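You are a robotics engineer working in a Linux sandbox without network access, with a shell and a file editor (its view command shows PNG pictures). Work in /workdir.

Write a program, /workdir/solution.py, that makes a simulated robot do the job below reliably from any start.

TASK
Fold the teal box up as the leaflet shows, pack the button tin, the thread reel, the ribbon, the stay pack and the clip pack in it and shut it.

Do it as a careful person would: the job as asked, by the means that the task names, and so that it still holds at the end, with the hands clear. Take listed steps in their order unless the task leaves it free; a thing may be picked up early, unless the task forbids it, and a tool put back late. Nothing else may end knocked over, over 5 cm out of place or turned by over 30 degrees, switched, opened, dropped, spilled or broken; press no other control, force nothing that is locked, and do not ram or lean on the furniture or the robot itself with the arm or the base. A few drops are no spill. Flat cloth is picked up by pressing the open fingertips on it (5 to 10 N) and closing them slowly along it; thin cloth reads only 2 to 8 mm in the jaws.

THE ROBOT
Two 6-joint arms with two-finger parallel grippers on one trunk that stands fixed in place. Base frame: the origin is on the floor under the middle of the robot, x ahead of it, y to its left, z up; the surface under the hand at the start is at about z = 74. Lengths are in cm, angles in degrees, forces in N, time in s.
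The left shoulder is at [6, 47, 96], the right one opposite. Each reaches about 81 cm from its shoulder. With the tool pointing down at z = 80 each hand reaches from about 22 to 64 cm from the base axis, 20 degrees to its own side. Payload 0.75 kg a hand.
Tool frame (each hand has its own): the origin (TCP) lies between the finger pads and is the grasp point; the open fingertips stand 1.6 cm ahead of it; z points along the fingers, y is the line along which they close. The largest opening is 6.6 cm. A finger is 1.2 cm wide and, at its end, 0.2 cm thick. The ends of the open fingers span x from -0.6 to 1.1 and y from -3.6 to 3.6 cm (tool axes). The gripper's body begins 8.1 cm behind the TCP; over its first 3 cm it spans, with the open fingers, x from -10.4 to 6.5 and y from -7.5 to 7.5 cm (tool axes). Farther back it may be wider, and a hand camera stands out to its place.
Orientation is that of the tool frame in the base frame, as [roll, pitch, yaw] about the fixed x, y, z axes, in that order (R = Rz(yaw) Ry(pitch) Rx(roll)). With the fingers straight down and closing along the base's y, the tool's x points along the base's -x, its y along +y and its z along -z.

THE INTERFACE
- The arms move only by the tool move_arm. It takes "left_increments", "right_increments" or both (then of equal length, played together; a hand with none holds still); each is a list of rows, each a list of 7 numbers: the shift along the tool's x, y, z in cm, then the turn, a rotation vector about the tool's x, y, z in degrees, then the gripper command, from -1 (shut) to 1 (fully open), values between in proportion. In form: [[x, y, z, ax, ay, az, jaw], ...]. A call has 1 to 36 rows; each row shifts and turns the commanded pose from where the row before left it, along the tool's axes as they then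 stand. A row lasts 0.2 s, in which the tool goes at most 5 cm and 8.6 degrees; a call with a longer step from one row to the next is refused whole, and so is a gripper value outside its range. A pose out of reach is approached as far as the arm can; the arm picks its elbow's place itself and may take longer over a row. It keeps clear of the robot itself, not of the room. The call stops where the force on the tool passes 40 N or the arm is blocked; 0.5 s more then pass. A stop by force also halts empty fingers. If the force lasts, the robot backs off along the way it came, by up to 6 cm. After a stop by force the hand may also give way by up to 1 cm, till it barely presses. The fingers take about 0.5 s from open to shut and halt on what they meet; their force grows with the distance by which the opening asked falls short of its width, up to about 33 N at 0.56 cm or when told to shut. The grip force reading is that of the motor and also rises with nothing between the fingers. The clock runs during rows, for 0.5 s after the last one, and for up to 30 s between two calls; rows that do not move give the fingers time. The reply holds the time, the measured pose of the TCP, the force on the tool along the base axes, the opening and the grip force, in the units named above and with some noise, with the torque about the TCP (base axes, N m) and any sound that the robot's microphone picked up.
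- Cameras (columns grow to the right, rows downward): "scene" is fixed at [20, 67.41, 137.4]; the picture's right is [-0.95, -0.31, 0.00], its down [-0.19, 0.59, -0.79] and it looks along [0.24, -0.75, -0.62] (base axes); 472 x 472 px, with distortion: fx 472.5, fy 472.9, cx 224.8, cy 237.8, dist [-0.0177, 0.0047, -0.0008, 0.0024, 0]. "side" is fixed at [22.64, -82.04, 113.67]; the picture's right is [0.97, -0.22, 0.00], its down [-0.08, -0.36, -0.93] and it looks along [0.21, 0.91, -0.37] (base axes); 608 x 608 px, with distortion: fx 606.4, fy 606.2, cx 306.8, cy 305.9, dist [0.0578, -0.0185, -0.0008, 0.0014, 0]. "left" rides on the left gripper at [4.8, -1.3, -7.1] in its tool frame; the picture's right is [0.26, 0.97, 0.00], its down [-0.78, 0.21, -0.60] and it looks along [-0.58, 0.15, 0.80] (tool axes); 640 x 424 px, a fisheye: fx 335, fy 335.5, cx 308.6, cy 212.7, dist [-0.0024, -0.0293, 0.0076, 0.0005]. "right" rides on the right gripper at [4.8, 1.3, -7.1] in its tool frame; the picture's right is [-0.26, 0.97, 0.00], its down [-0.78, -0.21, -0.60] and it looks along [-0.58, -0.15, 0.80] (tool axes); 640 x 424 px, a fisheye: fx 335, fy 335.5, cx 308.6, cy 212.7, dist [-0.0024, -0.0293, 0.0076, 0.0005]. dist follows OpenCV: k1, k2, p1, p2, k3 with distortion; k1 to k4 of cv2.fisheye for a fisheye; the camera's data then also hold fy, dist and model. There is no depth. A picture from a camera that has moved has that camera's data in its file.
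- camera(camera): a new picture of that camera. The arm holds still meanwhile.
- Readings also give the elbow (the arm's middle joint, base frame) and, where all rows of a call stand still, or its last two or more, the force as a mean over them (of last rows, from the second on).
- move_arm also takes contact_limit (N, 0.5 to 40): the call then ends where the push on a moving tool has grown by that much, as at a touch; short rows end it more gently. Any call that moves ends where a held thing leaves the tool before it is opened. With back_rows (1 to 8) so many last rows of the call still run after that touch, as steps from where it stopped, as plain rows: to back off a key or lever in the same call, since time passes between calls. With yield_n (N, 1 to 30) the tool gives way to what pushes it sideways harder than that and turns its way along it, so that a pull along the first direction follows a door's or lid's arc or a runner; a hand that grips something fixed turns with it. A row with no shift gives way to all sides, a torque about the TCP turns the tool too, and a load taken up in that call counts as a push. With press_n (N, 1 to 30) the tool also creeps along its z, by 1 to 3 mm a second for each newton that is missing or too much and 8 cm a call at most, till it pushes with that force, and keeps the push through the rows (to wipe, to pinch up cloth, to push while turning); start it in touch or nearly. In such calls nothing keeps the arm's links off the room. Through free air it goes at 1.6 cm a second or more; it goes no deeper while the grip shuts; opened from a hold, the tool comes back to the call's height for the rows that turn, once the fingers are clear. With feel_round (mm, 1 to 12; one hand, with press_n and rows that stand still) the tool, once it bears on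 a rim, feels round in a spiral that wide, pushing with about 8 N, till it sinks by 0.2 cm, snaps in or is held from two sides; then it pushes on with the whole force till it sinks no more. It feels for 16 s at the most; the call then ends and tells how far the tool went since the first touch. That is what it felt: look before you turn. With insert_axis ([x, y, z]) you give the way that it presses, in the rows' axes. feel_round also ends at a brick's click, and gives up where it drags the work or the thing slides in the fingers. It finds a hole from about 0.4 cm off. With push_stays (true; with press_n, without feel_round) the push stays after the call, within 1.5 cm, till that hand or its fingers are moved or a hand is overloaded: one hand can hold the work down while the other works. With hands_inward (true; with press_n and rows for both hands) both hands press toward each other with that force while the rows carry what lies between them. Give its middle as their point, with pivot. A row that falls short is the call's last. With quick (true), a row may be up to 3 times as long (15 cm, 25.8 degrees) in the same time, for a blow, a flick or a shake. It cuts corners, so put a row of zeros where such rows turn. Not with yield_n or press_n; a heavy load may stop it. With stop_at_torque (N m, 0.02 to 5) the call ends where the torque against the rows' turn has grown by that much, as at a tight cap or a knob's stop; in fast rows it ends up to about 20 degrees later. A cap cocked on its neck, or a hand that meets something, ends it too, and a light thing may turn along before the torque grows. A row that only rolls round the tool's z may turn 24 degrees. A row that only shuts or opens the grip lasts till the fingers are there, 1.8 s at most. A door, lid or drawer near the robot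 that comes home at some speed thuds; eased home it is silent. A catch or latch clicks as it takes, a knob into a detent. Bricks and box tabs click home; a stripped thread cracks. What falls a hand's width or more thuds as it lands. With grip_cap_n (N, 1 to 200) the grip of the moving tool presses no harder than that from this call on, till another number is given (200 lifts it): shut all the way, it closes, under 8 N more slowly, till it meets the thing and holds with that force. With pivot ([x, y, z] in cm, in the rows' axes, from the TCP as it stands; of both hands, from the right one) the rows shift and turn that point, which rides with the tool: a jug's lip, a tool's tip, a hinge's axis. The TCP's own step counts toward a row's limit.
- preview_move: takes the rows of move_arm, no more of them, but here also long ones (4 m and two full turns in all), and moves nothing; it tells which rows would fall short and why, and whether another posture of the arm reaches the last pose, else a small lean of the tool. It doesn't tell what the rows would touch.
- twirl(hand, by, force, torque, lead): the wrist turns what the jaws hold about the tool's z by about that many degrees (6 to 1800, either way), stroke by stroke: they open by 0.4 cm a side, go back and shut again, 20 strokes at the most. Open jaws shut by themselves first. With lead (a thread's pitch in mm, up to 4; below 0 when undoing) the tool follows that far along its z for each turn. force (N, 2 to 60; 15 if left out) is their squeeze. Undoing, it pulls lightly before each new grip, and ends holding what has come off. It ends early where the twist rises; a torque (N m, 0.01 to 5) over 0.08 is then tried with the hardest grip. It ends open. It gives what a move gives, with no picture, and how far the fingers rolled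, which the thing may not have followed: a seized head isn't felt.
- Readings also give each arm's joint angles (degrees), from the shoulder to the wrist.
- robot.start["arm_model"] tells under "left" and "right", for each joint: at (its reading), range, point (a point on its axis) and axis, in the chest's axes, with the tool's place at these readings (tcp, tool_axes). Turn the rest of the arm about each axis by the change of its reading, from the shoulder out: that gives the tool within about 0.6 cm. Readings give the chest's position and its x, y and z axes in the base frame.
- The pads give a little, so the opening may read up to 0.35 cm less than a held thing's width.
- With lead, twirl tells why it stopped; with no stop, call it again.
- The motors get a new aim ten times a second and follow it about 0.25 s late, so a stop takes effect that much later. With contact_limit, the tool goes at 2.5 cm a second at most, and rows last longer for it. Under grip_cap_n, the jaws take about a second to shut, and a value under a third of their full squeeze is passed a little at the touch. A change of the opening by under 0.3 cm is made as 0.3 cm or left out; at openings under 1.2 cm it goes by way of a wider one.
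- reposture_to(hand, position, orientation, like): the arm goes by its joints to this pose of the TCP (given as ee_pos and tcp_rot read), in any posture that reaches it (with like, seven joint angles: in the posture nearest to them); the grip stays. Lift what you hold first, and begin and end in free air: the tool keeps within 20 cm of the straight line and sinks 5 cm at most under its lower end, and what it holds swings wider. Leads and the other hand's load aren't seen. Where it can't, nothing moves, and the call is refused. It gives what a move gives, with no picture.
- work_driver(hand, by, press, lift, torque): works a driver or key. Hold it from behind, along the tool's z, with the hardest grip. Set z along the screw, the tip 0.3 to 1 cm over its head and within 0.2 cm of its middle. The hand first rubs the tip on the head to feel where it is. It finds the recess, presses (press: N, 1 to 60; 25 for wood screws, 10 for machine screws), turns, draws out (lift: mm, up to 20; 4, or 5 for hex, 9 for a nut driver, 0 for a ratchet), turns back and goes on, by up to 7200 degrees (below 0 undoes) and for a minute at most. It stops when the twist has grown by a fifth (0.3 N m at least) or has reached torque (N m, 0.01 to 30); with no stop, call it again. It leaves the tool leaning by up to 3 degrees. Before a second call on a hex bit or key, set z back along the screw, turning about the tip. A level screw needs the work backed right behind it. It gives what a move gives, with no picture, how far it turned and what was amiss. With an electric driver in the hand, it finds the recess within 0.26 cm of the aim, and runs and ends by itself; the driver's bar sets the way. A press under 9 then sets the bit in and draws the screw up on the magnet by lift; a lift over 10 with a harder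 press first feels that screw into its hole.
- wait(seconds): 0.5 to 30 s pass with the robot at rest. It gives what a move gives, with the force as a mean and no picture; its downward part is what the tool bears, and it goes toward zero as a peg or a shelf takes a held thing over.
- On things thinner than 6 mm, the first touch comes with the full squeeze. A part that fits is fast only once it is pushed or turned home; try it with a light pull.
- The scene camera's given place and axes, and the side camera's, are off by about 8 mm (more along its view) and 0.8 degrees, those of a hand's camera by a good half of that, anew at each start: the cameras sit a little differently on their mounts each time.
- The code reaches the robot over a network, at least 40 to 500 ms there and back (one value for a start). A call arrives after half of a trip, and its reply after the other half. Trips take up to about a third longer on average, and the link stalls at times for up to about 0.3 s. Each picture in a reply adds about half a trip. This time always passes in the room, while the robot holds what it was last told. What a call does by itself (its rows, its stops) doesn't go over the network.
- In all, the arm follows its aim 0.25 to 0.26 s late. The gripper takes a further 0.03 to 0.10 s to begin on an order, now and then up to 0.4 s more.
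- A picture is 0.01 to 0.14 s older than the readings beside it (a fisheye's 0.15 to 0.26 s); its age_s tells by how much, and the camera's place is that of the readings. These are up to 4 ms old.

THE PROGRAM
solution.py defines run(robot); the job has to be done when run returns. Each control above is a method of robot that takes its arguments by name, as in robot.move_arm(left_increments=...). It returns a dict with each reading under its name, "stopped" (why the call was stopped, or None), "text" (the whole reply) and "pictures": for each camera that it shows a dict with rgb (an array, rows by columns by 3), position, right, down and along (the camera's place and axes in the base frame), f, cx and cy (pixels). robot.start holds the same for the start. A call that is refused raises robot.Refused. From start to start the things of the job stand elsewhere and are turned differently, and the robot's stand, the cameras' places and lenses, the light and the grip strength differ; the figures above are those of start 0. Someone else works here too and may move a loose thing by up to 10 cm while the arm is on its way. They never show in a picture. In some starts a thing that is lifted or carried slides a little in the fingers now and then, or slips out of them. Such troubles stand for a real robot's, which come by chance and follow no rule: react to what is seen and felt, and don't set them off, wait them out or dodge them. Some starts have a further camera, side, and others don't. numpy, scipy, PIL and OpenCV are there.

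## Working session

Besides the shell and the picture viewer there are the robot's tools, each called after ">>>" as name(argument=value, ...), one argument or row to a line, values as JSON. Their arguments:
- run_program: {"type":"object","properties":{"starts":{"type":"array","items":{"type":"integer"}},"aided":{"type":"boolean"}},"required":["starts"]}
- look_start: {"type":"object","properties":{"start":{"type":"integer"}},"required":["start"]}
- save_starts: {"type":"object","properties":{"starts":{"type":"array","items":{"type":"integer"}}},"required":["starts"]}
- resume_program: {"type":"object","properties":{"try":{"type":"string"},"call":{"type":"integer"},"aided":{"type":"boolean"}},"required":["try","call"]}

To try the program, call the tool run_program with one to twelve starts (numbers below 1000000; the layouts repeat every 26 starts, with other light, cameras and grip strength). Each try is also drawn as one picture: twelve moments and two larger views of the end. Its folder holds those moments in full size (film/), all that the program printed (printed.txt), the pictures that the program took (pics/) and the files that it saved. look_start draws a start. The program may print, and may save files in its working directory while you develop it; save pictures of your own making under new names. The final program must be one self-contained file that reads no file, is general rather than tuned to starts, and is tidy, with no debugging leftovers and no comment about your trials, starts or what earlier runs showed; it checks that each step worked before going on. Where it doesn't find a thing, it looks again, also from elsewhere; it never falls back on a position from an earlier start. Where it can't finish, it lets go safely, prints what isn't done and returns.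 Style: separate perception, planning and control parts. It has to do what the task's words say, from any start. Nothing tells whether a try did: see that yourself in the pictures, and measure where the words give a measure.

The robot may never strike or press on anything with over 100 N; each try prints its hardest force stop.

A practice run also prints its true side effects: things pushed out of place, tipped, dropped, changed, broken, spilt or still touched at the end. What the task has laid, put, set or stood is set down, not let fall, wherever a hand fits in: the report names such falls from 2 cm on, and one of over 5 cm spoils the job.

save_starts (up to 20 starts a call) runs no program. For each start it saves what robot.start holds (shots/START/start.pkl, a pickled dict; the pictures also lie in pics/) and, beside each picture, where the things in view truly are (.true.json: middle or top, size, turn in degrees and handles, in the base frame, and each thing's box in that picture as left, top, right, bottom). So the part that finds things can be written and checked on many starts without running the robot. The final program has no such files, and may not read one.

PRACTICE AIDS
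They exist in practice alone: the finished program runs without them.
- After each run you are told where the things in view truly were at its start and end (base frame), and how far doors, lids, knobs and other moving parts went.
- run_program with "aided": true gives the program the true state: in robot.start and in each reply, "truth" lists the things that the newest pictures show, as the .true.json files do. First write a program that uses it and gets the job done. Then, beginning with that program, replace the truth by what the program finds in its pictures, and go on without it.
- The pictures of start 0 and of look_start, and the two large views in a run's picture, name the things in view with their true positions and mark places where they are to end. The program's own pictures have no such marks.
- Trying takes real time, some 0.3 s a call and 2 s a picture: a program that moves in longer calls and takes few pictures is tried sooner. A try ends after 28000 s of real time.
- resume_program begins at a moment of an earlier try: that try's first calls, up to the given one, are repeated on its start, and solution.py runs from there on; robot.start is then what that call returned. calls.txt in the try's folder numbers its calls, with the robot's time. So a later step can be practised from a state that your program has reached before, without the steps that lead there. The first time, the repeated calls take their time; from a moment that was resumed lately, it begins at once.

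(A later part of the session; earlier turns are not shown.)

>>> run_program(
  starts=[1,2,4,6,7,8,9,11,13,14],
  aided=true,
)

```text
start 1: the program ran to its end; ended at 205 s after 115 calls; force stops 0; side effects: none; picture: runs/065_start1/film.png
truly, at the start (base frame, cm): teal box middle [39.9, 4.3, 74.1], turned -2.0 degrees; button tin middle [37.5, -25.6, 75.9], turned -111.0 degrees; teal box inside top [39.9, 4.5, 74.3], turned -2.0 degrees; thread reel middle [34.4, -33.7, 76.3], turned -111.0 degrees; ribbon middle [45.5, -28.7, 75.7], turned -111.0 degrees; stay pack middle [42.6, -36.6, 75.8], turned -21.0 degrees; clip pack middle [52.6, -33.8, 75.9], turned -111.0 degrees; teal box left front ear middle [27.6, -5.4, 74.1], turned to -0.0 degrees (shut 90.0, open 0.0); teal box left side middle [28.0, 4.7, 74.1], turned to 0.0 degrees (shut 90.0, open 0.0); teal box front wall middle [39.5, -5.6, 74.1], turned to -0.0 degrees (shut 90.0, open 0.0); teal box wall top middle [39.4, -8.2, 74.1], turned to -0.0 degrees (shut 90.0, open 0.0); teal box inner wall middle [39.3, -10.7, 74.1], turned to 0.0 degrees (shut 90.0, open 0.0); teal box left back ear middle [28.3, 14.6, 74.1], turned to 0.0 degrees (shut 90.0, open 0.0); trim board middle [44.0, -32.6, 74.4], turned -111.0 degrees; teal box back wall middle [40.2, 14.2, 74.1], turned to -0.0 degrees (shut 90.0, open 0.0); teal box right front ear middle [51.4, -6.3, 74.1], turned to -0.0 degrees (shut 90.0, open 0.0)
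truly, at the end (base frame, cm): teal box middle [39.9, 4.4, 74.1], turned -2.0 degrees; button tin middle [36.2, 7.7, 75.4], turned -107.0 degrees; teal box inside top [39.9, 4.5, 74.3], turned -2.0 degrees; thread reel middle [44.5, 2.2, 75.8], turned -92.0 degrees; ribbon middle [43.4, 7.8, 75.2], turned -112.0 degrees; stay pack middle [40.0, 2.3, 75.3], turned 88.0 degrees; clip pack middle [34.9, 2.2, 75.4], turned -92.0 degrees; teal box front wall middle [39.6, -5.5, 74.2], turned to 0.0 degrees (shut 90.0, open 0.0); teal box wall top middle [39.5, -8.1, 74.2], turned to -0.0 degrees (shut 90.0, open 0.0); teal box inner wall middle [39.4, -10.7, 74.2], turned to -0.0 degrees (shut 90.0, open 0.0); teal box right side middle [51.8, 3.9, 74.2], turned to 0.0 degrees (shut 90.0, open 0.0); teal box left side middle [28.0, 4.8, 74.2], turned to 0.0 degrees (shut 90.0, open 0.0); teal box right front ear middle [51.4, -6.2, 74.2], turned to 0.0 degrees (shut 90.0, open 0.0); teal box left front ear middle [27.7, -5.4, 74.2], turned to 0.0 degrees (shut 90.0, open 0.0); teal box back wall middle [40.3, 14.3, 74.1], turned to -0.0 degrees (shut 90.0, open 0.0); teal box left lid wing middle [29.7, 24.4, 74.1], turned to 0.0 degrees (shut 90.0, open 0.0)
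truly, parts that move: teal box left front ear turns from 90 (shut) to 0 (open) degrees: -0 at the start, -0 to -0 on the way, 0 at the end; teal box left side turns from 90 (shut) to 0 (open) degrees: 0 at the start, 0 to 0 on the way, 0 at the end; teal box front wall turns from 90 (shut) to 0 (open) degrees: -0 at the start, -0 to -0 on the way, 0 at the end; teal box wall top turns from 90 (shut) to 0 (open) degrees: -0 at the start, -0 to -0 on the way, -0 at the end; teal box inner wall turns from 90 (shut) to 0 (open) degrees: 0 at the start, 0 to 0 on the way, -0 at the end; teal box left back ear turns from 90 (shut) to 0 (open) degrees: 0 at the start, 0 to 0 on the way, 0 at the end; teal box back wall turns from 90 (shut) to 0 (open) degrees: -0 at the start, -0 to -0 on the way, -0 at the end; teal box right front ear turns from 90 (shut) to 0 (open) degrees: -0 at the start, -0 to -0 on the way, 0 at the end
c115 s17 == end t204 39.9 4.4 -2.0 FW0 WT-0 IW-0 BW-0 LS0 LFE0 LW0 RS0 RFE0
c115 s17 real 298 s

start 2: the program ran to its end; ended at 235 s after 128 calls; force stops 0; side effects: none; picture: runs/065_start2/film.png
truly, at the start (base frame, cm): teal box middle [46.4, 1.4, 74.1], turned -21.0 degrees; button tin middle [38.0, -25.8, 75.9], turned -107.0 degrees; teal box inside top [46.5, 1.6, 74.3], turned -21.0 degrees; thread reel middle [35.5, -34.0, 76.3], turned -107.0 degrees; ribbon middle [46.1, -28.2, 75.7], turned -107.0 degrees; stay pack middle [43.9, -36.3, 75.8], turned -17.0 degrees; clip pack middle [53.6, -32.8, 75.9], turned -107.0 degrees; teal box left side middle [35.3, 5.8, 74.1], turned to 0.0 degrees (shut 90.0, open 0.0); teal box left front ear middle [31.6, -3.7, 74.1], turned to -0.0 degrees (shut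 90.0, open 0.0); teal box front wall middle [42.8, -7.8, 74.1], turned to -0.0 degrees (shut 90.0, open 0.0); teal box left back ear middle [38.9, 14.9, 74.1], turned to 0.0 degrees (shut 90.0, open 0.0); teal box wall top middle [41.9, -10.2, 74.1], turned to -0.0 degrees (shut 90.0, open 0.0); teal box inner wall middle [40.9, -12.6, 74.1], turned to 0.0 degrees (shut 90.0, open 0.0); teal box back wall middle [50.0, 10.7, 74.1], turned to -0.0 degrees (shut 90.0, open 0.0); trim board middle [44.9, -32.3, 74.4], turned -107.0 degrees; teal box left lid wing middle [43.4, 23.7, 74.1], turned to 0.0 degrees (shut 90.0, open 0.0)
truly, at the end (base frame, cm): teal box middle [40.1, 3.0, 74.1], turned 0.0 degrees; button tin middle [36.1, 6.1, 75.4], turned -101.0 degrees; teal box inside top [40.1, 3.2, 74.3], turned 0.0 degrees; thread reel middle [44.7, 0.9, 75.8], turned -87.0 degrees; ribbon middle [43.1, 6.5, 75.2], turned -107.0 degrees; stay pack middle [40.0, 0.9, 75.3], turned 90.0 degrees; clip pack middle [35.0, 1.0, 75.4], turned -90.0 degrees; teal box front wall middle [40.1, -6.9, 74.2], turned to 0.0 degrees (shut 90.0, open 0.0); teal box wall top middle [40.1, -9.5, 74.2], turned to 0.1 degrees (shut 90.0, open 0.0); teal box inner wall middle [40.1, -12.0, 74.2], turned to 0.0 degrees (shut 90.0, open 0.0); teal box right side middle [52.0, 3.0, 74.2], turned to 0.0 degrees (shut 90.0, open 0.0); teal box left side middle [28.1, 3.0, 74.2], turned to 0.0 degrees (shut 90.0, open 0.0); teal box right front ear middle [52.0, -7.1, 74.2], turned to 0.0 degrees (shut 90.0, open 0.0); teal box left front ear middle [28.2, -7.1, 74.2], turned to 0.0 degrees (shut 90.0, open 0.0); teal box back wall middle [40.1, 13.0, 74.1], turned to 0.0 degrees (shut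 90.0, open 0.0); teal box left lid wing middle [29.2, 22.7, 74.2], turned to 0.0 degrees (shut 90.0, open 0.0)
truly, parts that move: teal box left side turns from 90 (shut) to 0 (open) degrees: 0 at the start, 0 to 0 on the way, 0 at the end; teal box left front ear turns from 90 (shut) to 0 (open) degrees: -0 at the start, -0 to -0 on the way, 0 at the end; teal box front wall turns from 90 (shut) to 0 (open) degrees: -0 at the start, -0 to -0 on the way, 0 at the end; teal box left back ear turns from 90 (shut) to 0 (open) degrees: 0 at the start, 0 to 0 on the way, 0 at the end; teal box wall top turns from 90 (shut) to 0 (open) degrees: -0 at the start, -0 to 0.1 on the way, 0.1 at the end; teal box inner wall turns from 90 (shut) to 0 (open) degrees: 0 at the start, 0 to 0 on the way, 0 at the end; teal box back wall turns from 90 (shut) to 0 (open) degrees: -0 at the start, -0 to -0 on the way, 0 at the end; teal box left lid wing turns from 90 (shut) to 0 (open) degrees: 0 at the start, 0 to 0 on the way, 0 at the end
c128 s17 == end t234 40.1 3.0 0.0 FW0 WT0 IW0 BW0 LS0 LFE0 LW0 RS0 RFE0
c128 s17 real 339 s

start 4: the program ran to its end; ended at 186 s after 115 calls; force stops 0; side effects: none; picture: runs/065_start4/film.png
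truly, at the start (base frame, cm): teal box middle [42.2, 3.8, 74.1], turned 17.0 degrees; button tin middle [41.8, -24.3, 75.9], turned -82.0 degrees; teal box inside top [42.1, 3.9, 74.3], turned 17.0 degrees; thread reel middle [42.9, -32.8, 76.3], turned -82.0 degrees; ribbon middle [50.2, -23.2, 75.7], turned -82.0 degrees; stay pack middle [51.5, -31.5, 75.8], turned 8.0 degrees; clip pack middle [58.9, -24.2, 75.9], turned -82.0 degrees; teal box left side middle [30.8, 0.2, 74.1], turned to 0.0 degrees (shut 90.0, open 0.0); teal box left back ear middle [27.9, 9.6, 74.1], turned to 0.0 degrees (shut 90.0, open 0.0); teal box back wall middle [39.2, 13.2, 74.1], turned to -0.0 degrees (shut 90.0, open 0.0); teal box left front ear middle [33.9, -9.5, 74.1], turned to -0.0 degrees (shut 90.0, open 0.0); teal box front wall middle [45.2, -5.7, 74.1], turned to -0.0 degrees (shut 90.0, open 0.0); teal box wall top middle [45.9, -8.2, 74.1], turned to -0.0 degrees (shut 90.0, open 0.0); teal box left lid wing middle [25.9, 19.2, 74.1], turned to 0.0 degrees (shut 90.0, open 0.0); teal box lid middle [36.4, 22.2, 74.1], turned to 0.0 degrees (shut 90.0, open 0.0); teal box right side middle [53.6, 7.3, 74.1], turned to 0.0 degrees (shut 90.0, open 0.0)
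truly, at the end (base frame, cm): teal box middle [40.3, 2.7, 74.1], turned 4.0 degrees; button tin middle [36.3, 5.6, 75.4], turned -74.0 degrees; teal box inside top [40.3, 2.9, 74.3], turned 4.0 degrees; thread reel middle [44.9, 1.0, 75.8], turned -59.0 degrees; ribbon middle [43.3, 6.3, 75.2], turned -79.0 degrees; stay pack middle [40.2, 0.7, 75.3], turned 94.0 degrees; clip pack middle [35.5, 0.5, 75.4], turned -86.0 degrees; teal box front wall middle [41.0, -7.2, 74.2], turned to 0.0 degrees (shut 90.0, open 0.0); teal box wall top middle [41.1, -9.8, 74.2], turned to 0.1 degrees (shut 90.0, open 0.0); teal box inner wall middle [41.3, -12.3, 74.2], turned to 0.0 degrees (shut 90.0, open 0.0); teal box left side middle [28.4, 2.0, 74.2], turned to 0.0 degrees (shut 90.0, open 0.0); teal box right side middle [52.2, 3.5, 74.2], turned to 0.0 degrees (shut 90.0, open 0.0); teal box left front ear middle [29.1, -8.2, 74.2], turned to 0.0 degrees (shut 90.0, open 0.0); teal box right front ear middle [52.9, -6.7, 74.2], turned to 0.0 degrees (shut 90.0, open 0.0); teal box back wall middle [39.7, 12.6, 74.2], turned to 0.0 degrees (shut 90.0, open 0.0); teal box left lid wing middle [28.2, 21.6, 74.2], turned to 0.1 degrees (shut 90.0, open 0.0)
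truly, parts that move: teal box left side turns from 90 (shut) to 0 (open) degrees: 0 at the start, 0 to 0 on the way, 0 at the end; teal box left back ear turns from 90 (shut) to 0 (open) degrees: 0 at the start, 0 to 0 on the way, 0 at the end; teal box back wall turns from 90 (shut) to 0 (open) degrees: -0 at the start, -0 to -0 on the way, 0 at the end; teal box left front ear turns from 90 (shut) to 0 (open) degrees: -0 at the start, -0 to -0 on the way, 0 at the end; teal box front wall turns from 90 (shut) to 0 (open) degrees: -0 at the start, -0 to -0 on the way, 0 at the end; teal box wall top turns from 90 (shut) to 0 (open) degrees: -0 at the start, -0 to 0.1 on the way, 0.1 at the end; teal box left lid wing turns from 90 (shut) to 0 (open) degrees: 0 at the start, 0 to 0.1 on the way, 0.1 at the end; teal box lid turns from 90 (shut) to 0 (open) degrees: 0 at the start, 0 to 0 on the way, 0 at the end
c115 s17 == end t186 40.3 2.7 4.0 FW0 WT0 IW0 BW0 LS0 LFE0 LW0 RS0 RFE0
c115 s17 real 293 s

start 6: the program ran to its end; ended at 200 s after 115 calls; force stops 0; side effects: none; picture: runs/065_start6/film.png
truly, at the start (base frame, cm): teal box middle [43.1, 1.8, 74.1], turned 4.0 degrees; button tin middle [38.5, -26.8, 75.9], turned -94.0 degrees; teal box inside top [43.1, 1.9, 74.3], turned 4.0 degrees; thread reel middle [37.9, -35.4, 76.3], turned -94.0 degrees; ribbon middle [47.0, -27.5, 75.7], turned -94.0 degrees; stay pack middle [46.6, -35.9, 75.8], turned -4.0 degrees; clip pack middle [55.3, -30.3, 75.9], turned -94.0 degrees; trim board middle [46.7, -31.7, 74.4], turned -94.0 degrees; teal box left side middle [31.2, 0.9, 74.1], turned to 0.0 degrees (shut 90.0, open 0.0); teal box left front ear middle [32.0, -9.2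, 74.1], turned to -0.0 degrees (shut 90.0, open 0.0); teal box left back ear middle [30.5, 10.8, 74.1], turned to 0.0 degrees (shut 90.0, open 0.0); teal box front wall middle [43.8, -8.1, 74.1], turned to -0.0 degrees (shut 90.0, open 0.0); teal box inner wall middle [44.2, -13.3, 74.1], turned to 0.0 degrees (shut 90.0, open 0.0); teal box wall top middle [44.0, -10.7, 74.1], turned to -0.0 degrees (shut 90.0, open 0.0); teal box back wall middle [42.4, 11.7, 74.1], turned to -0.0 degrees (shut 90.0, open 0.0); teal box left lid wing middle [30.8, 20.5, 74.1], turned to 0.0 degrees (shut 90.0, open 0.0)
truly, at the end (base frame, cm): teal box middle [39.2, 2.3, 74.1], turned 1.0 degrees; button tin middle [35.3, 5.6, 75.4], turned -88.0 degrees; teal box inside top [39.2, 2.4, 74.3], turned 1.0 degrees; thread reel middle [43.8, 0.3, 75.8], turned -73.0 degrees; ribbon middle [42.4, 5.8, 75.2], turned -93.0 degrees; stay pack middle [39.1, 0.3, 75.3], turned 91.0 degrees; clip pack middle [34.3, 0.5, 75.4], turned -89.0 degrees; teal box front wall middle [39.3, -7.7, 74.2], turned to 0.0 degrees (shut 90.0, open 0.0); teal box wall top middle [39.3, -10.2, 74.2], turned to 0.1 degrees (shut 90.0, open 0.0); teal box inner wall middle [39.3, -12.8, 74.2], turned to 0.0 degrees (shut 90.0, open 0.0); teal box right side middle [51.1, 2.4, 74.2], turned to 0.0 degrees (shut 90.0, open 0.0); teal box left side middle [27.2, 2.1, 74.2], turned to 0.0 degrees (shut 90.0, open 0.0); teal box right front ear middle [51.2, -7.8, 74.2], turned to 0.0 degrees (shut 90.0, open 0.0); teal box left front ear middle [27.4, -8.1, 74.2], turned to 0.0 degrees (shut 90.0, open 0.0); teal box back wall middle [39.0, 12.2, 74.1], turned to 0.0 degrees (shut 90.0, open 0.0); teal box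 left lid wing middle [28.0, 21.7, 74.2], turned to 0.0 degrees (shut 90.0, open 0.0)
truly, parts that move: teal box left side turns from 90 (shut) to 0 (open) degrees: 0 at the start, 0 to 0 on the way, 0 at the end; teal box left front ear turns from 90 (shut) to 0 (open) degrees: -0 at the start, -0 to -0 on the way, 0 at the end; teal box left back ear turns from 90 (shut) to 0 (open) degrees: 0 at the start, 0 to 0 on the way, 0 at the end; teal box front wall turns from 90 (shut) to 0 (open) degrees: -0 at the start, -0 to -0 on the way, 0 at the end; teal box inner wall turns from 90 (shut) to 0 (open) degrees: 0 at the start, 0 to 0 on the way, 0 at the end; teal box wall top turns from 90 (shut) to 0 (open) degrees: -0 at the start, -0 to 0.1 on the way, 0.1 at the end; teal box back wall turns from 90 (shut) to 0 (open) degrees: -0 at the start, -0 to -0 on the way, 0 at the end; teal box left lid wing turns from 90 (shut) to 0 (open) degrees: 0 at the start, 0 to 0 on the way, 0 at the end
c115 s17 == end t199 39.2 2.3 1.0 FW0 WT0 IW0 BW0 LS0 LFE0 LW0 RS0 RFE0
c115 s17 real 295 s

start 7: the program ran to its end; ended at 197 s after 115 calls; force stops 0; side effects: none; picture: runs/065_start7/film.png
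truly, at the start (base frame, cm): teal box middle [46.4, 4.7, 74.1], turned -15.0 degrees; button tin middle [39.7, -25.8, 75.9], turned -84.0 degrees; teal box inside top [46.4, 4.9, 74.3], turned -15.0 degrees; thread reel middle [40.7, -34.3, 76.3], turned -84.0 degrees; ribbon middle [48.2, -24.9, 75.7], turned -84.0 degrees; stay pack middle [49.3, -33.2, 75.8], turned 6.0 degrees; clip pack middle [56.9, -26.1, 75.9], turned -84.0 degrees; teal box left side middle [34.8, 7.7, 74.1], turned to 0.0 degrees (shut 90.0, open 0.0); teal box left front ear middle [32.2, -2.1, 74.1], turned to -0.0 degrees (shut 90.0, open 0.0); trim board middle [48.7, -29.0, 74.4], turned -84.0 degrees; teal box front wall middle [43.8, -4.9, 74.1], turned to -0.0 degrees (shut 90.0, open 0.0); teal box wall top middle [43.2, -7.4, 74.1], turned to -0.0 degrees (shut 90.0, open 0.0); teal box left back ear middle [37.4, 17.3, 74.1], turned to 0.0 degrees (shut 90.0, open 0.0); teal box inner wall middle [42.5, -9.9, 74.1], turned to 0.0 degrees (shut 90.0, open 0.0); teal box back wall middle [48.9, 14.3, 74.1], turned to -0.0 degrees (shut 90.0, open 0.0); teal box right side middle [57.9, 1.6, 74.1], turned to 0.0 degrees (shut 90.0, open 0.0)
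truly, at the end (base frame, cm): teal box middle [40.3, 2.7, 74.1], turned -5.0 degrees; button tin middle [36.9, 6.3, 75.4], turned -82.0 degrees; teal box inside top [40.3, 2.9, 74.3], turned -5.0 degrees; thread reel middle [44.7, 0.1, 75.8], turned -69.0 degrees; ribbon middle [43.8, 5.9, 75.2], turned -88.0 degrees; stay pack middle [39.9, 0.7, 75.3], turned 85.0 degrees; clip pack middle [35.1, 0.9, 75.4], turned -95.0 degrees; teal box front wall middle [39.5, -7.2, 74.2], turned to 0.0 degrees (shut 90.0, open 0.0); teal box wall top middle [39.3, -9.8, 74.2], turned to 0.1 degrees (shut 90.0, open 0.0); teal box inner wall middle [39.1, -12.3, 74.2], turned to 0.0 degrees (shut 90.0, open 0.0); teal box right side middle [52.2, 1.8, 74.2], turned to 0.0 degrees (shut 90.0, open 0.0); teal box left side middle [28.4, 3.6, 74.2], turned to 0.0 degrees (shut 90.0, open 0.0); teal box right front ear middle [51.4, -8.4, 74.2], turned to 0.0 degrees (shut 90.0, open 0.0); teal box left front ear middle [27.6, -6.5, 74.2], turned to 0.0 degrees (shut 90.0, open 0.0); teal box back wall middle [41.1, 12.6, 74.1], turned to 0.0 degrees (shut 90.0, open 0.0); teal box left lid wing middle [31.0, 23.1, 74.2], turned to 0.0 degrees (shut 90.0, open 0.0)
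truly, parts that move: teal box left side turns from 90 (shut) to 0 (open) degrees: 0 at the start, 0 to 0 on the way, 0 at the end; teal box left front ear turns from 90 (shut) to 0 (open) degrees: -0 at the start, -0 to -0 on the way, 0 at the end; teal box front wall turns from 90 (shut) to 0 (open) degrees: -0 at the start, -0 to -0 on the way, 0 at the end; teal box wall top turns from 90 (shut) to 0 (open) degrees: -0 at the start, -0 to 0.1 on the way, 0.1 at the end; teal box left back ear turns from 90 (shut) to 0 (open) degrees: 0 at the start, 0 to 0 on the way, 0 at the end; teal box inner wall turns from 90 (shut) to 0 (open) degrees: 0 at the start, 0 to 0 on the way, 0 at the end; teal box back wall turns from 90 (shut) to 0 (open) degrees: -0 at the start, -0 to -0 on the way, 0 at the end; teal box right side turns from 90 (shut) to 0 (open) degrees: 0 at the start, 0 to 0 on the way, 0 at the end
c115 s17 == end t196 40.3 2.7 -5.0 FW0 WT0 IW0 BW0 LS0 LFE0 LW0 RS0 RFE0
c115 s17 real 299 s

start 8: the program ran to its end; ended at 182 s after 115 calls; force stops 0; side effects: none; picture: runs/065_start8/film.png
truly, at the start (base frame, cm): teal box middle [45.8, 2.0, 74.1], turned 8.0 degrees; button tin middle [36.1, -24.1, 75.9], turned -89.0 degrees; teal box inside top [45.8, 2.2, 74.3], turned 8.0 degrees; thread reel middle [36.1, -32.7, 76.3], turned -89.0 degrees; ribbon middle [44.6, -24.0, 75.7], turned -89.0 degrees; stay pack middle [44.8, -32.4, 75.8], turned 1.0 degrees; clip pack middle [53.1, -26.1, 75.9], turned -89.0 degrees; teal box left side middle [34.1, 0.3, 74.1], turned to 0.0 degrees (shut 90.0, open 0.0); teal box left back ear middle [32.6, 10.1, 74.1], turned to 0.0 degrees (shut 90.0, open 0.0); teal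 box left front ear middle [35.6, -9.8, 74.1], turned to -0.0 degrees (shut 90.0, open 0.0); teal box back wall middle [44.4, 11.9, 74.1], turned to -0.0 degrees (shut 90.0, open 0.0); teal box left lid wing middle [32.2, 19.9, 74.1], turned to 0.0 degrees (shut 90.0, open 0.0); teal box front wall middle [47.3, -7.8, 74.1], turned to -0.0 degrees (shut 90.0, open 0.0); teal box wall top middle [47.7, -10.3, 74.1], turned to -0.0 degrees (shut 90.0, open 0.0); teal box inner wall middle [48.0, -12.8, 74.1], turned to 0.0 degrees (shut 90.0, open 0.0); trim board middle [44.6, -28.2, 74.4], turned -89.0 degrees
truly, at the end (base frame, cm): teal box middle [40.0, 2.6, 74.1], turned 2.0 degrees; button tin middle [36.2, 5.9, 75.4], turned -97.0 degrees; teal box inside top [40.0, 2.8, 74.3], turned 2.0 degrees; thread reel middle [44.7, 0.5, 75.8], turned -70.0 degrees; ribbon middle [43.0, 6.1, 75.2], turned -88.0 degrees; stay pack middle [40.0, 0.4, 75.3], turned 92.0 degrees; clip pack middle [35.0, 0.4, 75.4], turned -87.0 degrees; teal box front wall middle [40.4, -7.3, 74.2], turned to 0.0 degrees (shut 90.0, open 0.0); teal box wall top middle [40.5, -9.9, 74.2], turned to 0.1 degrees (shut 90.0, open 0.0); teal box inner wall middle [40.6, -12.5, 74.2], turned to -0.0 degrees (shut 90.0, open 0.0); teal box right side middle [51.9, 3.1, 74.2], turned to 0.0 degrees (shut 90.0, open 0.0); teal box left side middle [28.1, 2.1, 74.2], turned to 0.0 degrees (shut 90.0, open 0.0); teal box right front ear middle [52.3, -7.1, 74.2], turned to 0.0 degrees (shut 90.0, open 0.0); teal box left front ear middle [28.5, -8.1, 74.2], turned to 0.0 degrees (shut 90.0, open 0.0); teal box back wall middle [39.6, 12.5, 74.1], turned to 0.0 degrees (shut 90.0, open 0.0); teal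 box left lid wing middle [28.3, 21.7, 74.2], turned to 0.1 degrees (shut 90.0, open 0.0)
truly, parts that move: teal box left side turns from 90 (shut) to 0 (open) degrees: 0 at the start, 0 to 0 on the way, 0 at the end; teal box left back ear turns from 90 (shut) to 0 (open) degrees: 0 at the start, 0 to 0 on the way, 0 at the end; teal box left front ear turns from 90 (shut) to 0 (open) degrees: -0 at the start, -0 to -0 on the way, 0 at the end; teal box back wall turns from 90 (shut) to 0 (open) degrees: -0 at the start, -0 to -0 on the way, 0 at the end; teal box left lid wing turns from 90 (shut) to 0 (open) degrees: 0 at the start, 0 to 0.1 on the way, 0.1 at the end; teal box front wall turns from 90 (shut) to 0 (open) degrees: -0 at the start, -0 to -0 on the way, 0 at the end; teal box wall top turns from 90 (shut) to 0 (open) degrees: -0 at the start, -0 to 0.1 on the way, 0.1 at the end; teal box inner wall turns from 90 (shut) to 0 (open) degrees: 0 at the start, 0 to 0 on the way, -0 at the end
c115 s17 == end t182 40.0 2.6 2.0 FW0 WT0 IW-0 BW0 LS0 LFE0 LW0 RS0 RFE0
c115 s17 real 280 s

start 9: the program ran to its end; ended at 227 s after 128 calls; force stops 0; side effects: none; picture: runs/065_start9/film.png
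truly, at the start (base frame, cm): teal box middle [43.5, 2.6, 74.1], turned 23.0 degrees; button tin middle [36.4, -27.7, 75.9], turned -106.0 degrees; teal box inside top [43.4, 2.8, 74.3], turned 23.0 degrees; thread reel middle [34.1, -36.0, 76.3], turned -106.0 degrees; ribbon middle [44.6, -30.0, 75.7], turned -106.0 degrees; stay pack middle [42.5, -38.2, 75.8], turned -16.0 degrees; clip pack middle [52.2, -34.4, 75.9], turned -106.0 degrees; trim board middle [43.4, -34.1, 74.4], turned -106.0 degrees; teal box left side middle [32.5, -2.0, 74.1], turned to 0.0 degrees (shut 90.0, open 0.0); teal box left back ear middle [28.7, 7.1, 74.1], turned to 0.0 degrees (shut 90.0, open 0.0); teal box left front ear middle [36.5, -11.4, 74.1], turned to -0.0 degrees (shut 90.0, open 0.0); teal box back wall middle [39.6, 11.7, 74.1], turned to -0.0 degrees (shut 90.0, open 0.0); teal box left lid wing middle [25.8, 16.4, 74.1], turned to 0.0 degrees (shut 90.0, open 0.0); teal box front wall middle [47.4, -6.5, 74.1], turned to -0.0 degrees (shut 90.0, open 0.0); teal box wall top middle [48.4, -8.9, 74.1], turned to -0.0 degrees (shut 90.0, open 0.0); teal box lid middle [36.0, 20.4, 74.1], turned to -0.0 degrees (shut 90.0, open 0.0)
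truly, at the end (base frame, cm): teal box middle [39.5, 2.6, 74.1], turned 1.0 degrees; button tin middle [35.4, 5.7, 75.4], turned -98.0 degrees; teal box inside top [39.5, 2.8, 74.3], turned 1.0 degrees; thread reel middle [44.3, 0.8, 75.8], turned -84.0 degrees; ribbon middle [42.6, 5.9, 75.2], turned -104.0 degrees; stay pack middle [39.5, 0.9, 75.3], turned 91.0 degrees; clip pack middle [34.4, 0.4, 75.4], turned -88.0 degrees; teal box front wall middle [39.7, -7.3, 74.2], turned to 0.0 degrees (shut 90.0, open 0.0); teal box wall top middle [39.7, -9.9, 74.2], turned to 0.1 degrees (shut 90.0, open 0.0); teal box inner wall middle [39.8, -12.4, 74.2], turned to -0.0 degrees (shut 90.0, open 0.0); teal box right side middle [51.4, 2.8, 74.2], turned to 0.0 degrees (shut 90.0, open 0.0); teal box left side middle [27.6, 2.4, 74.2], turned to 0.0 degrees (shut 90.0, open 0.0); teal box right front ear middle [51.6, -7.4, 74.2], turned to 0.0 degrees (shut 90.0, open 0.0); teal box left front ear middle [27.8, -7.8, 74.2], turned to 0.0 degrees (shut 90.0, open 0.0); teal box back wall middle [39.3, 12.5, 74.2], turned to 0.0 degrees (shut 90.0, open 0.0); teal box left lid wing middle [28.3, 22.0, 74.2], turned to 0.1 degrees (shut 90.0, open 0.0)
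truly, parts that move: teal box left side turns from 90 (shut) to 0 (open) degrees: 0 at the start, 0 to 0 on the way, 0 at the end; teal box left back ear turns from 90 (shut) to 0 (open) degrees: 0 at the start, 0 to 0 on the way, 0 at the end; teal box left front ear turns from 90 (shut) to 0 (open) degrees: -0 at the start, -0 to -0 on the way, 0 at the end; teal box back wall turns from 90 (shut) to 0 (open) degrees: -0 at the start, -0 to -0 on the way, 0 at the end; teal box left lid wing turns from 90 (shut) to 0 (open) degrees: 0 at the start, 0 to 0.1 on the way, 0.1 at the end; teal box front wall turns from 90 (shut) to 0 (open) degrees: -0 at the start, -0 to -0 on the way, 0 at the end; teal box wall top turns from 90 (shut) to 0 (open) degrees: -0 at the start, -0 to 0.1 on the way, 0.1 at the end; teal box lid turns from 90 (shut) to 0 (open) degrees: -0 at the start, -0 to -0 on the way, -0 at the end
c128 s17 == end t226 39.5 2.6 1.0 FW0 WT0 IW-0 BW0 LS0 LFE0 LW0 RS0 RFE0
c128 s17 real 335 s

start 11: the program ran to its end; ended at 205 s after 126 calls; force stops 0; side effects: none; picture: runs/065_start11/film.png
truly, at the start (base frame, cm): teal box middle [41.5, 1.0, 74.1], turned -25.0 degrees; button tin middle [35.2, -28.1, 75.9], turned -89.0 degrees; teal box inside top [41.6, 1.2, 74.3], turned -25.0 degrees; thread reel middle [35.3, -36.7, 76.3], turned -89.0 degrees; ribbon middle [43.7, -27.9, 75.7], turned -89.0 degrees; stay pack middle [44.0, -36.3, 75.8], turned 1.0 degrees; clip pack middle [52.2, -29.9, 75.9], turned -89.0 degrees; teal box left front ear middle [26.4, -3.2, 74.1], turned to -0.0 degrees (shut 90.0, open 0.0); teal box left side middle [30.7, 6.0, 74.1], turned to 0.0 degrees (shut 90.0, open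 0.0); teal box front wall middle [37.4, -8.0, 74.1], turned to -0.0 degrees (shut 90.0, open 0.0); teal box wall top middle [36.3, -10.3, 74.1], turned to -0.0 degrees (shut 90.0, open 0.0); teal box inner wall middle [35.2, -12.6, 74.1], turned to 0.0 degrees (shut 90.0, open 0.0); trim board middle [43.7, -32.1, 74.4], turned -89.0 degrees; teal box left back ear middle [34.9, 15.0, 74.1], turned to 0.0 degrees (shut 90.0, open 0.0); teal box back wall middle [45.7, 10.0, 74.1], turned to -0.0 degrees (shut 90.0, open 0.0); teal box right front ear middle [48.1, -13.2, 74.1], turned to -0.0 degrees (shut 90.0, open 0.0)
truly, at the end (base frame, cm): teal box middle [40.1, 2.3, 74.1], turned -3.0 degrees; button tin middle [36.7, 5.7, 75.4], turned -101.0 degrees; teal box inside top [40.1, 2.5, 74.3], turned -3.0 degrees; thread reel middle [44.8, -0.1, 75.8], turned -71.0 degrees; ribbon middle [43.5, 5.5, 75.2], turned -92.0 degrees; stay pack middle [39.7, -0.1, 75.3], turned 87.0 degrees; clip pack middle [34.9, 0.4, 75.4], turned -93.0 degrees; teal box front wall middle [39.5, -7.6, 74.2], turned to 0.0 degrees (shut 90.0, open 0.0); teal box wall top middle [39.4, -10.2, 74.2], turned to 0.1 degrees (shut 90.0, open 0.0); teal box inner wall middle [39.2, -12.7, 74.2], turned to -0.0 degrees (shut 90.0, open 0.0); teal box right side middle [52.0, 1.6, 74.2], turned to 0.0 degrees (shut 90.0, open 0.0); teal box left side middle [28.2, 3.0, 74.2], turned to 0.0 degrees (shut 90.0, open 0.0); teal box right front ear middle [51.4, -8.6, 74.2], turned to 0.0 degrees (shut 90.0, open 0.0); teal box left front ear middle [27.6, -7.2, 74.2], turned to 0.0 degrees (shut 90.0, open 0.0); teal box back wall middle [40.7, 12.2, 74.1], turned to 0.0 degrees (shut 90.0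, open 0.0); teal box left lid wing middle [30.3, 22.5, 74.2], turned to 0.1 degrees (shut 90.0, open 0.0)
truly, parts that move: teal box left front ear turns from 90 (shut) to 0 (open) degrees: -0 at the start, -0 to -0 on the way, 0 at the end; teal box left side turns from 90 (shut) to 0 (open) degrees: 0 at the start, 0 to 0 on the way, 0 at the end; teal box front wall turns from 90 (shut) to 0 (open) degrees: -0 at the start, -0 to -0 on the way, 0 at the end; teal box wall top turns from 90 (shut) to 0 (open) degrees: -0 at the start, -0 to 0.1 on the way, 0.1 at the end; teal box inner wall turns from 90 (shut) to 0 (open) degrees: 0 at the start, 0 to 0 on the way, -0 at the end; teal box left back ear turns from 90 (shut) to 0 (open) degrees: 0 at the start, 0 to 0 on the way, 0 at the end; teal box back wall turns from 90 (shut) to 0 (open) degrees: -0 at the start, -0 to -0 on the way, 0 at the end; teal box right front ear turns from 90 (shut) to 0 (open) degrees: -0 at the start, -0 to -0 on the way, 0 at the end
c126 s17 == end t204 40.1 2.3 -3.0 FW0 WT0 IW-0 BW0 LS0 LFE0 LW0 RS0 RFE0
c126 s17 real 321 s

start 13: the program ran to its end; ended at 553 s after 264 calls; force stops 0; side effects: none; picture: runs/065_start13/film.png
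truly, at the start (base frame, cm): teal box middle [41.5, 2.4, 74.1], turned 19.0 degrees; button tin middle [37.8, -25.1, 75.9], turned -122.0 degrees; teal box inside top [41.4, 2.5, 74.3], turned 19.0 degrees; thread reel middle [33.3, -32.5, 76.3], turned -122.0 degrees; ribbon middle [45.0, -29.6, 75.7], turned -122.0 degrees; stay pack middle [40.8, -36.9, 75.8], turned -32.0 degrees; clip pack middle [51.1, -35.9, 75.9], turned -122.0 degrees; teal box left side middle [30.2, -1.6, 74.1], turned to 0.0 degrees (shut 90.0, open 0.0); teal box left back ear middle [27.0, 7.7, 74.1], turned to 0.0 degrees (shut 90.0, open 0.0); teal box left front ear middle [33.6, -11.2, 74.1], turned to -0.0 degrees (shut 90.0, open 0.0); teal box back wall middle [38.2, 11.7, 74.1], turned to -0.0 degrees (shut 90.0, open 0.0); teal box front wall middle [44.8, -7.0, 74.1], turned to -0.0 degrees (shut 90.0, open 0.0); teal box wall top middle [45.6, -9.4, 74.1], turned to -0.0 degrees (shut 90.0, open 0.0); trim board middle [42.8, -33.2, 74.4], turned -122.0 degrees; teal box left lid wing middle [24.7, 17.2, 74.1], turned to 0.0 degrees (shut 90.0, open 0.0); teal box inner wall middle [46.5, -11.8, 74.1], turned to 0.0 degrees (shut 90.0, open 0.0)
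truly, at the end (base frame, cm): teal box middle [39.9, 2.7, 74.1], turned 4.0 degrees; button tin middle [35.8, 5.5, 75.4], turned -25.0 degrees; teal box inside top [39.9, 2.8, 74.3], turned 4.0 degrees; thread reel middle [44.6, 1.3, 75.8], turned -97.0 degrees; ribbon middle [42.9, 6.3, 75.2], turned -118.0 degrees; stay pack middle [40.8, -36.9, 75.8], turned -32.0 degrees; clip pack middle [51.1, -35.9, 75.9], turned -122.0 degrees; trim board middle [42.8, -33.2, 74.4], turned -122.0 degrees; teal box left lid wing middle [27.6, 21.4, 74.2], turned to 0.1 degrees (shut 90.0, open 0.0); teal box lid flap middle [37.8, 30.9, 74.2], turned to 0.0 degrees (shut 90.0, open 0.0); teal box lid middle [38.5, 21.9, 74.2], turned to -0.0 degrees (shut 90.0, open 0.0); teal box left back ear middle [27.3, 11.6, 74.2], turned to 0.0 degrees (shut 90.0, open 0.0); teal box inner wall middle [41.1, -12.3, 74.2], turned to -0.0 degrees (shut 90.0, open 0.0); teal box back wall middle [39.2, 12.6, 74.1], turned to 0.0 degrees (shut 90.0, open 0.0); teal box right lid wing middle [49.3, 23.1, 74.2], turned to 0.1 degrees (shut 90.0, open 0.0); teal box wall top middle [40.9, -9.8, 74.2], turned to 0.1 degrees (shut 90.0, open 0.0)
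truly, parts that move: teal box left side turns from 90 (shut) to 0 (open) degrees: 0 at the start, 0 to 0 on the way, 0 at the end; teal box left back ear turns from 90 (shut) to 0 (open) degrees: 0 at the start, 0 to 0 on the way, 0 at the end; teal box left front ear turns from 90 (shut) to 0 (open) degrees: -0 at the start, -0 to -0 on the way, 0 at the end; teal box back wall turns from 90 (shut) to 0 (open) degrees: -0 at the start, -0 to -0 on the way, 0 at the end; teal box front wall turns from 90 (shut) to 0 (open) degrees: -0 at the start, -0 to -0 on the way, -0 at the end; teal box wall top turns from 90 (shut) to 0 (open) degrees: -0 at the start, -0 to 0.1 on the way, 0.1 at the end; teal box left lid wing turns from 90 (shut) to 0 (open) degrees: 0 at the start, 0 to 0.1 on the way, 0.1 at the end; teal box inner wall turns from 90 (shut) to 0 (open) degrees: 0 at the start, 0 to 0 on the way, -0 at the end
c38 s13 Setback: the button tin isn't between the fingers
c67 s13 Setback: the button tin isn't where it seemed to be
c147 s16 Setback: the stay pack isn't where it seemed to be
c176 s16 Setback: the stay pack isn't where it seemed to be
c205 s16 Setback: the stay pack isn't where it seemed to be
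c234 s16 Setback: the stay pack isn't where it seemed to be
c263 s16 Setback: the stay pack isn't where it seemed to be
c263 s16 y", line 1652, in print
    raise RuntimeError('too many setbacks')
RuntimeError: too many setbacks
 39.9 2.7 4.0 WT0 IW-0 BW0 L-0 FL0 LBE0 LW0 RW0
c264 s16 real 662 s

start 14: the program ran to its end; ended at 212 s after 128 calls; force stops 0; side effects: none; picture: runs/065_start14/film.png
truly, at the start (base frame, cm): teal box middle [41.8, 1.4, 74.1], turned -22.0 degrees; button tin middle [35.5, -26.0, 75.9], turned -108.0 degrees; teal box inside top [41.9, 1.5, 74.3], turned -22.0 degrees; thread reel middle [33.0, -34.2, 76.3], turned -108.0 degrees; ribbon middle [43.6, -28.6, 75.7], turned -108.0 degrees; stay pack middle [41.3, -36.6, 75.8], turned -18.0 degrees; clip pack middle [51.1, -33.2, 75.9], turned -108.0 degrees; teal box left front ear middle [27.0, -3.6, 74.1], turned to -0.0 degrees (shut 90.0, open 0.0); teal box left side middle [30.8, 5.9, 74.1], turned to 0.0 degrees (shut 90.0, open 0.0); teal box front wall middle [38.1, -7.8, 74.1], turned to -0.0 degrees (shut 90.0, open 0.0); teal box wall top middle [37.1, -10.2, 74.1], turned to -0.0 degrees (shut 90.0, open 0.0); teal box inner wall middle [36.1, -12.6, 74.1], turned to 0.0 degrees (shut 90.0, open 0.0); teal box left back ear middle [34.5, 15.0, 74.1], turned to 0.0 degrees (shut 90.0, open 0.0); teal box back wall middle [45.6, 10.6, 74.1], turned to -0.0 degrees (shut 90.0, open 0.0); teal box right front ear middle [49.0, -12.5, 74.1], turned to -0.0 degrees (shut 90.0, open 0.0); teal box right side middle [52.9, -3.1, 74.1], turned to 0.0 degrees (shut 90.0, open 0.0)
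truly, at the end (base frame, cm): teal box middle [40.0, 2.7, 74.1], turned -5.0 degrees; button tin middle [36.2, 6.0, 75.4], turned -121.0 degrees; teal box inside top [40.0, 2.9, 74.3], turned -5.0 degrees; thread reel middle [44.2, 0.0, 75.8], turned -89.0 degrees; ribbon middle [43.3, 5.9, 75.2], turned -111.0 degrees; stay pack middle [39.4, 0.4, 75.3], turned 85.0 degrees; clip pack middle [34.5, 0.6, 75.4], turned -95.0 degrees; teal box front wall middle [39.1, -7.2, 74.2], turned to 0.0 degrees (shut 90.0, open 0.0); teal box wall top middle [38.9, -9.8, 74.2], turned to 0.1 degrees (shut 90.0, open 0.0); teal box inner wall middle [38.7, -12.3, 74.2], turned to -0.0 degrees (shut 90.0, open 0.0); teal box left side middle [28.1, 3.7, 74.2], turned to 0.0 degrees (shut 90.0, open 0.0); teal box right side middle [51.9, 1.6, 74.2], turned to 0.0 degrees (shut 90.0, open 0.0); teal box left front ear middle [27.2, -6.4, 74.2], turned to 0.0 degrees (shut 90.0, open 0.0); teal box right front ear middle [50.9, -8.5, 74.2], turned to 0.0 degrees (shut 90.0, open 0.0); teal box back wall middle [40.9, 12.6, 74.1], turned to 0.0 degrees (shut 90.0, open 0.0); teal box left lid wing middle [30.9, 23.2, 74.2], turned to 0.1 degrees (shut 90.0, open 0.0)
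truly, parts that move: teal box left front ear turns from 90 (shut) to 0 (open) degrees: -0 at the start, -0 to -0 on the way, 0 at the end; teal box left side turns from 90 (shut) to 0 (open) degrees: 0 at the start, 0 to 0 on the way, 0 at the end; teal box front wall turns from 90 (shut) to 0 (open) degrees: -0 at the start, -0 to -0 on the way, 0 at the end; teal box wall top turns from 90 (shut) to 0 (open) degrees: -0 at the start, -0 to 0.1 on the way, 0.1 at the end; teal box inner wall turns from 90 (shut) to 0 (open) degrees: 0 at the start, 0 to 0 on the way, -0 at the end; teal box left back ear turns from 90 (shut) to 0 (open) degrees: 0 at the start, 0 to 0 on the way, 0 at the end; teal box back wall turns from 90 (shut) to 0 (open) degrees: -0 at the start, -0 to -0 on the way, 0 at the end; teal box right front ear turns from 90 (shut) to 0 (open) degrees: -0 at the start, -0 to -0 on the way, 0 at the end
c128 s17 == end t212 40.0 2.7 -5.0 FW0 WT0 IW-0 BW0 LS0 LFE0 LW0 RS0 RFE0
c128 s17 real 329 s
```

```bash
cd /workdir
sed -n '/== 13/,/== 14/p' runs/065_start13/dev.txt | cut -c1-120 | head -60; sed -n '/== 16/,$p' runs/065_start13/dev.txt | cut -c1-120 | head -30
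```

```text
== 13 pack the button tin c20 t33
  c22 t36 #31 238/64 @41.8 2.2 19 err 0.32 -0.20 0.01 0.3   
  c27 t48 #38 236/47 @40.2 2.5 4 err 0.30 -0.15 -0.03 0.1   
  c30 t53 #43 262/15 @40.4 2.1 5 err 0.45 -0.49 0.07 0.7   
     #48 button 0.72 @37.8 -25.5 74.7 err -0.00 -0.43 -0.10 tilt 0
     #48 thread 0.47 @51.3 -35.4 74.7 err 18.02 -2.87 -0.10 tilt 0
     #48 ribbon 0.76 @45.0 -30.0 74.8 err -0.04 -0.43 0.00 tilt 0
     #48 stay p 0.78 @40.8 -37.2 74.9 err 0.02 -0.33 0.10 tilt 0
     #48 clip p 0.76 @51.0 -36.2 74.9 err -0.10 -0.31 0.10 tilt 0
     #52 button 0.65 @38.0 -25.5 74.6 err 0.17 -0.37 -0.20 tilt 0
     #52 ribbon 0.76 @45.2 -30.0 74.8 err 0.15 -0.35 0.00 tilt 0
Setback: the button tin isn't between the fingers
  c44 t77 #63 304/42 @40.3 2.5 4 err 0.37 -0.08 0.03 0.3   
  c46 t82 #67 262/16 @40.4 2.1 5 err 0.48 -0.49 0.05 0.5   
     #72 button 0.71 @38.8 -30.1 74.7 err 0.09 -0.40 -0.10 tilt 0
     #72 thread 0.46 @51.3 -35.4 74.7 err 18.02 -2.87 -0.10 tilt 0
     #72 ribbon 0.76 @45.0 -30.1 74.8 err -0.04 -0.47 0.00 tilt 0
     #72 stay p 0.79 @40.8 -37.2 74.9 err 0.03 -0.33 0.10 tilt 0
     #72 clip p 0.76 @50.9 -36.2 75.0 err -0.18 -0.34 0.20 tilt 0
     #76 button 0.36 @37.3 -28.4 74.4 err -1.41 1.33 -0.40 tilt 0
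     #76 thread 0.71 @40.3 -32.2 76.1 err 7.02 0.26 1.30 tilt 0
     #76 ribbon 0.78 @45.2 -30.0 74.8 err 0.20 -0.43 0.00 tilt 0
     #79 button 0.70 @38.7 -30.1 74.8 err 0.03 -0.45 -0.00 tilt 0
     #79 thread 0.46 @51.2 -35.4 74.8 err 17.93 -2.86 0.00 tilt 0
     #79 ribbon 0.76 @44.9 -30.1 74.9 err -0.13 -0.48 0.10 tilt 0
     #79 stay p 0.79 @40.8 -37.3 74.8 err 0.02 -0.35 0.00 tilt 0
     #79 clip p 0.76 @51.0 -36.3 74.9 err -0.14 -0.36 0.10 tilt 0
     #83 button 0.45 @39.1 -31.0 75.4 err 0.43 -1.28 0.60 tilt 0
     #83 thread 0.72 @40.4 -32.2 76.2 err 7.12 0.26 1.40 tilt 0
     #83 ribbon 0.78 @45.2 -30.0 74.8 err 0.17 -0.43 0.00 tilt 0
     #83 clip p 0.34 @39.4 -31.0 75.0 err -11.68 4.93 0.20 tilt 0
     #86 button 0.71 @38.8 -30.1 74.7 err 0.09 -0.44 -0.10 tilt 0
     #86 thread 0.43 @50.5 -37.1 74.4 err 17.17 -4.62 -0.40 tilt 0
     #86 ribbon 0.76 @44.9 -30.1 74.9 err -0.09 -0.48 0.10 tilt 0
     #86 stay p 0.79 @40.8 -37.2 74.9 err 0.03 -0.34 0.10 tilt 0
     #86 clip p 0.76 @51.0 -36.2 74.9 err -0.10 -0.32 0.10 tilt 0
     #90 button 0.46 @39.2 -31.1 75.6 err 0.52 -1.44 0.80 tilt 0
     #90 thread 0.69 @40.3 -32.2 76.1 err 6.99 0.28 1.30 tilt 0
     #90 ribbon 0.78 @45.2 -30.1 74.8 err 0.16 -0.47 0.00 tilt 0
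     #90 clip p 0.30 @39.5 -30.0 74.8 err -11.65 5.94 0.00 tilt 0
     #93 button 0.71 @38.8 -30.1 74.8 err 0.07 -0.45 -0.00 tilt 0
     #93 thread 0.45 @51.2 -35.5 74.9 err 17.85 -2.97 0.10 tilt 0
     #93 ribbon 0.76 @44.9 -30.1 74.9 err -0.09 -0.48 0.10 tilt 0
     #93 stay p 0.79 @40.8 -37.3 74.9 err 0.03 -0.38 0.10 tilt 0
     #93 clip p 0.76 @51.0 -36.3 74.9 err -0.10 -0.36 0.10 tilt 0
     #97 button 0.46 @39.0 -30.9 75.3 err 0.31 -1.19 0.50 tilt 0
     #97 thread 0.62 @33.5 -32.9 74.7 err 0.21 -0.38 -0.10 tilt 0
     #97 ribbon 0.79 @45.2 -30.1 74.8 err 0.17 -0.47 0.00 tilt 0
     #97 clip p 0.31 @39.1 -29.6 74.3 err -12.05 6.32 -0.50 tilt 0
Setback: the button tin isn't where it seemed to be
  c73 t138 #106 297/47 @40.3 2.5 4 err 0.40 -0.08 0.02 0.3   
  c75 t142 #110 262/13 @40.4 2.1 5 err 0.48 -0.52 0.08 0.6   
     #115 button 0.70 @38.7 -30.2 74.9 err 0.04 -0.46 0.10 tilt 0
     #115 thread 0.46 @51.3 -35.4 74.7 err 18.02 -2.87 -0.10 tilt 0
     #115 ribbon 0.76 @44.9 -30.1 74.9 err -0.09 -0.48 0.10 tilt 0
     #115 stay p 0.78 @40.8 -37.2 74.9 err 0.03 -0.33 0.10 tilt 0
     #115 clip p 0.76 @51.0 -36.3 74.9 err -0.10 -0.36 0.10 tilt 0
     #119 button 0.74 @38.8 -29.9 74.7 err 0.08 -0.21 -0.10 tilt 0
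     #119 thread 0.84 @33.3 -32.7 74.9 err 0.00 -0.22 0.10 tilt 0
     #119 ribbon 0.75 @45.0 -29.8 74.7 err 0.00 -0.19 -0.10 tilt 0
== 16 pack the stay pack c126 t244
  c128 t246 #185 264/13 @40.4 2.2 5 err 0.55 -0.53 0.06 0.7   
     #187 button 0.66 @36.4 5.1 74.4 err 0.61 -0.41 0.06 tilt 0
     #187 thread 0.86 @45.0 0.7 74.9 err 0.45 -0.60 0.56 tilt 0
     #187 ribbon 0.85 @43.3 5.4 75.0 err 0.42 -0.86 0.66 tilt 0
     #187 clip p 0.31 @44.8 2.6 73.8 err -6.33 38.46 -1.04 tilt 0
     #194 button 0.37 @52.2 -35.9 74.0 err 16.36 -41.38 -0.30 tilt 0
     #194 thread 0.45 @51.4 -35.4 74.6 err 6.84 -36.68 0.30 tilt 0
     #194 stay p 0.77 @40.8 -37.3 74.9 err -0.01 -0.38 0.10 tilt 0
     #194 clip p 0.76 @51.0 -36.3 74.9 err -0.14 -0.36 0.10 tilt 0
     #198 thread 0.31 @34.3 -46.2 76.2 err -10.33 -47.45 1.90 tilt 0
     #201 button 0.37 @51.8 -35.9 74.4 err 16.00 -41.42 0.10 tilt 0
     #201 thread 0.46 @51.2 -35.4 74.8 err 6.59 -36.70 0.50 tilt 0
     #201 stay p 0.77 @40.8 -37.3 74.8 err 0.02 -0.35 0.00 tilt 0
     #201 clip p 0.76 @51.0 -36.3 74.9 err -0.14 -0.36 0.10 tilt 0
     #205 thread 0.31 @33.7 -46.4 75.9 err -10.86 -47.66 1.60 tilt 0
     #208 button 0.38 @50.5 -35.8 75.6 err 14.72 -41.35 1.30 tilt 0
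     #208 thread 0.46 @51.1 -35.4 74.9 err 6.51 -36.69 0.60 tilt 0
     #208 stay p 0.78 @40.8 -37.3 74.9 err -0.01 -0.38 0.10 tilt 0
     #208 clip p 0.76 @50.9 -36.2 75.0 err -0.18 -0.34 0.20 tilt 0
Setback: the stay pack isn't where it seemed to be
  c153 t301 #221 298/48 @40.4 2.6 4 err 0.50 -0.07 0.04 0.4   
  c155 t306 #225 262/13 @40.4 2.2 5 err 0.51 -0.55 0.04 0.6   
     #227 button 0.65 @36.4 5.1 74.3 err 0.57 -0.43 0.04 tilt 0
     #227 thread 0.86 @45.0 0.7 74.8 err 0.41 -0.61 0.54 tilt 0
     #227 ribbon 0.86 @43.3 5.5 74.7 err 0.41 -0.77 0.44 tilt 0
     #230 button 0.38 @52.1 -35.8 74.1 err 16.28 -41.33 -0.20 tilt 0
     #230 thread 0.45 @50.3 -37.1 74.6 err 5.72 -38.39 0.30 tilt 0
     #230 stay p 0.77 @40.8 -37.2 74.9 err 0.02 -0.34 0.10 tilt 0
     #230 clip p 0.76 @51.0 -36.3 74.9 err -0.10 -0.36 0.10 tilt 0
```

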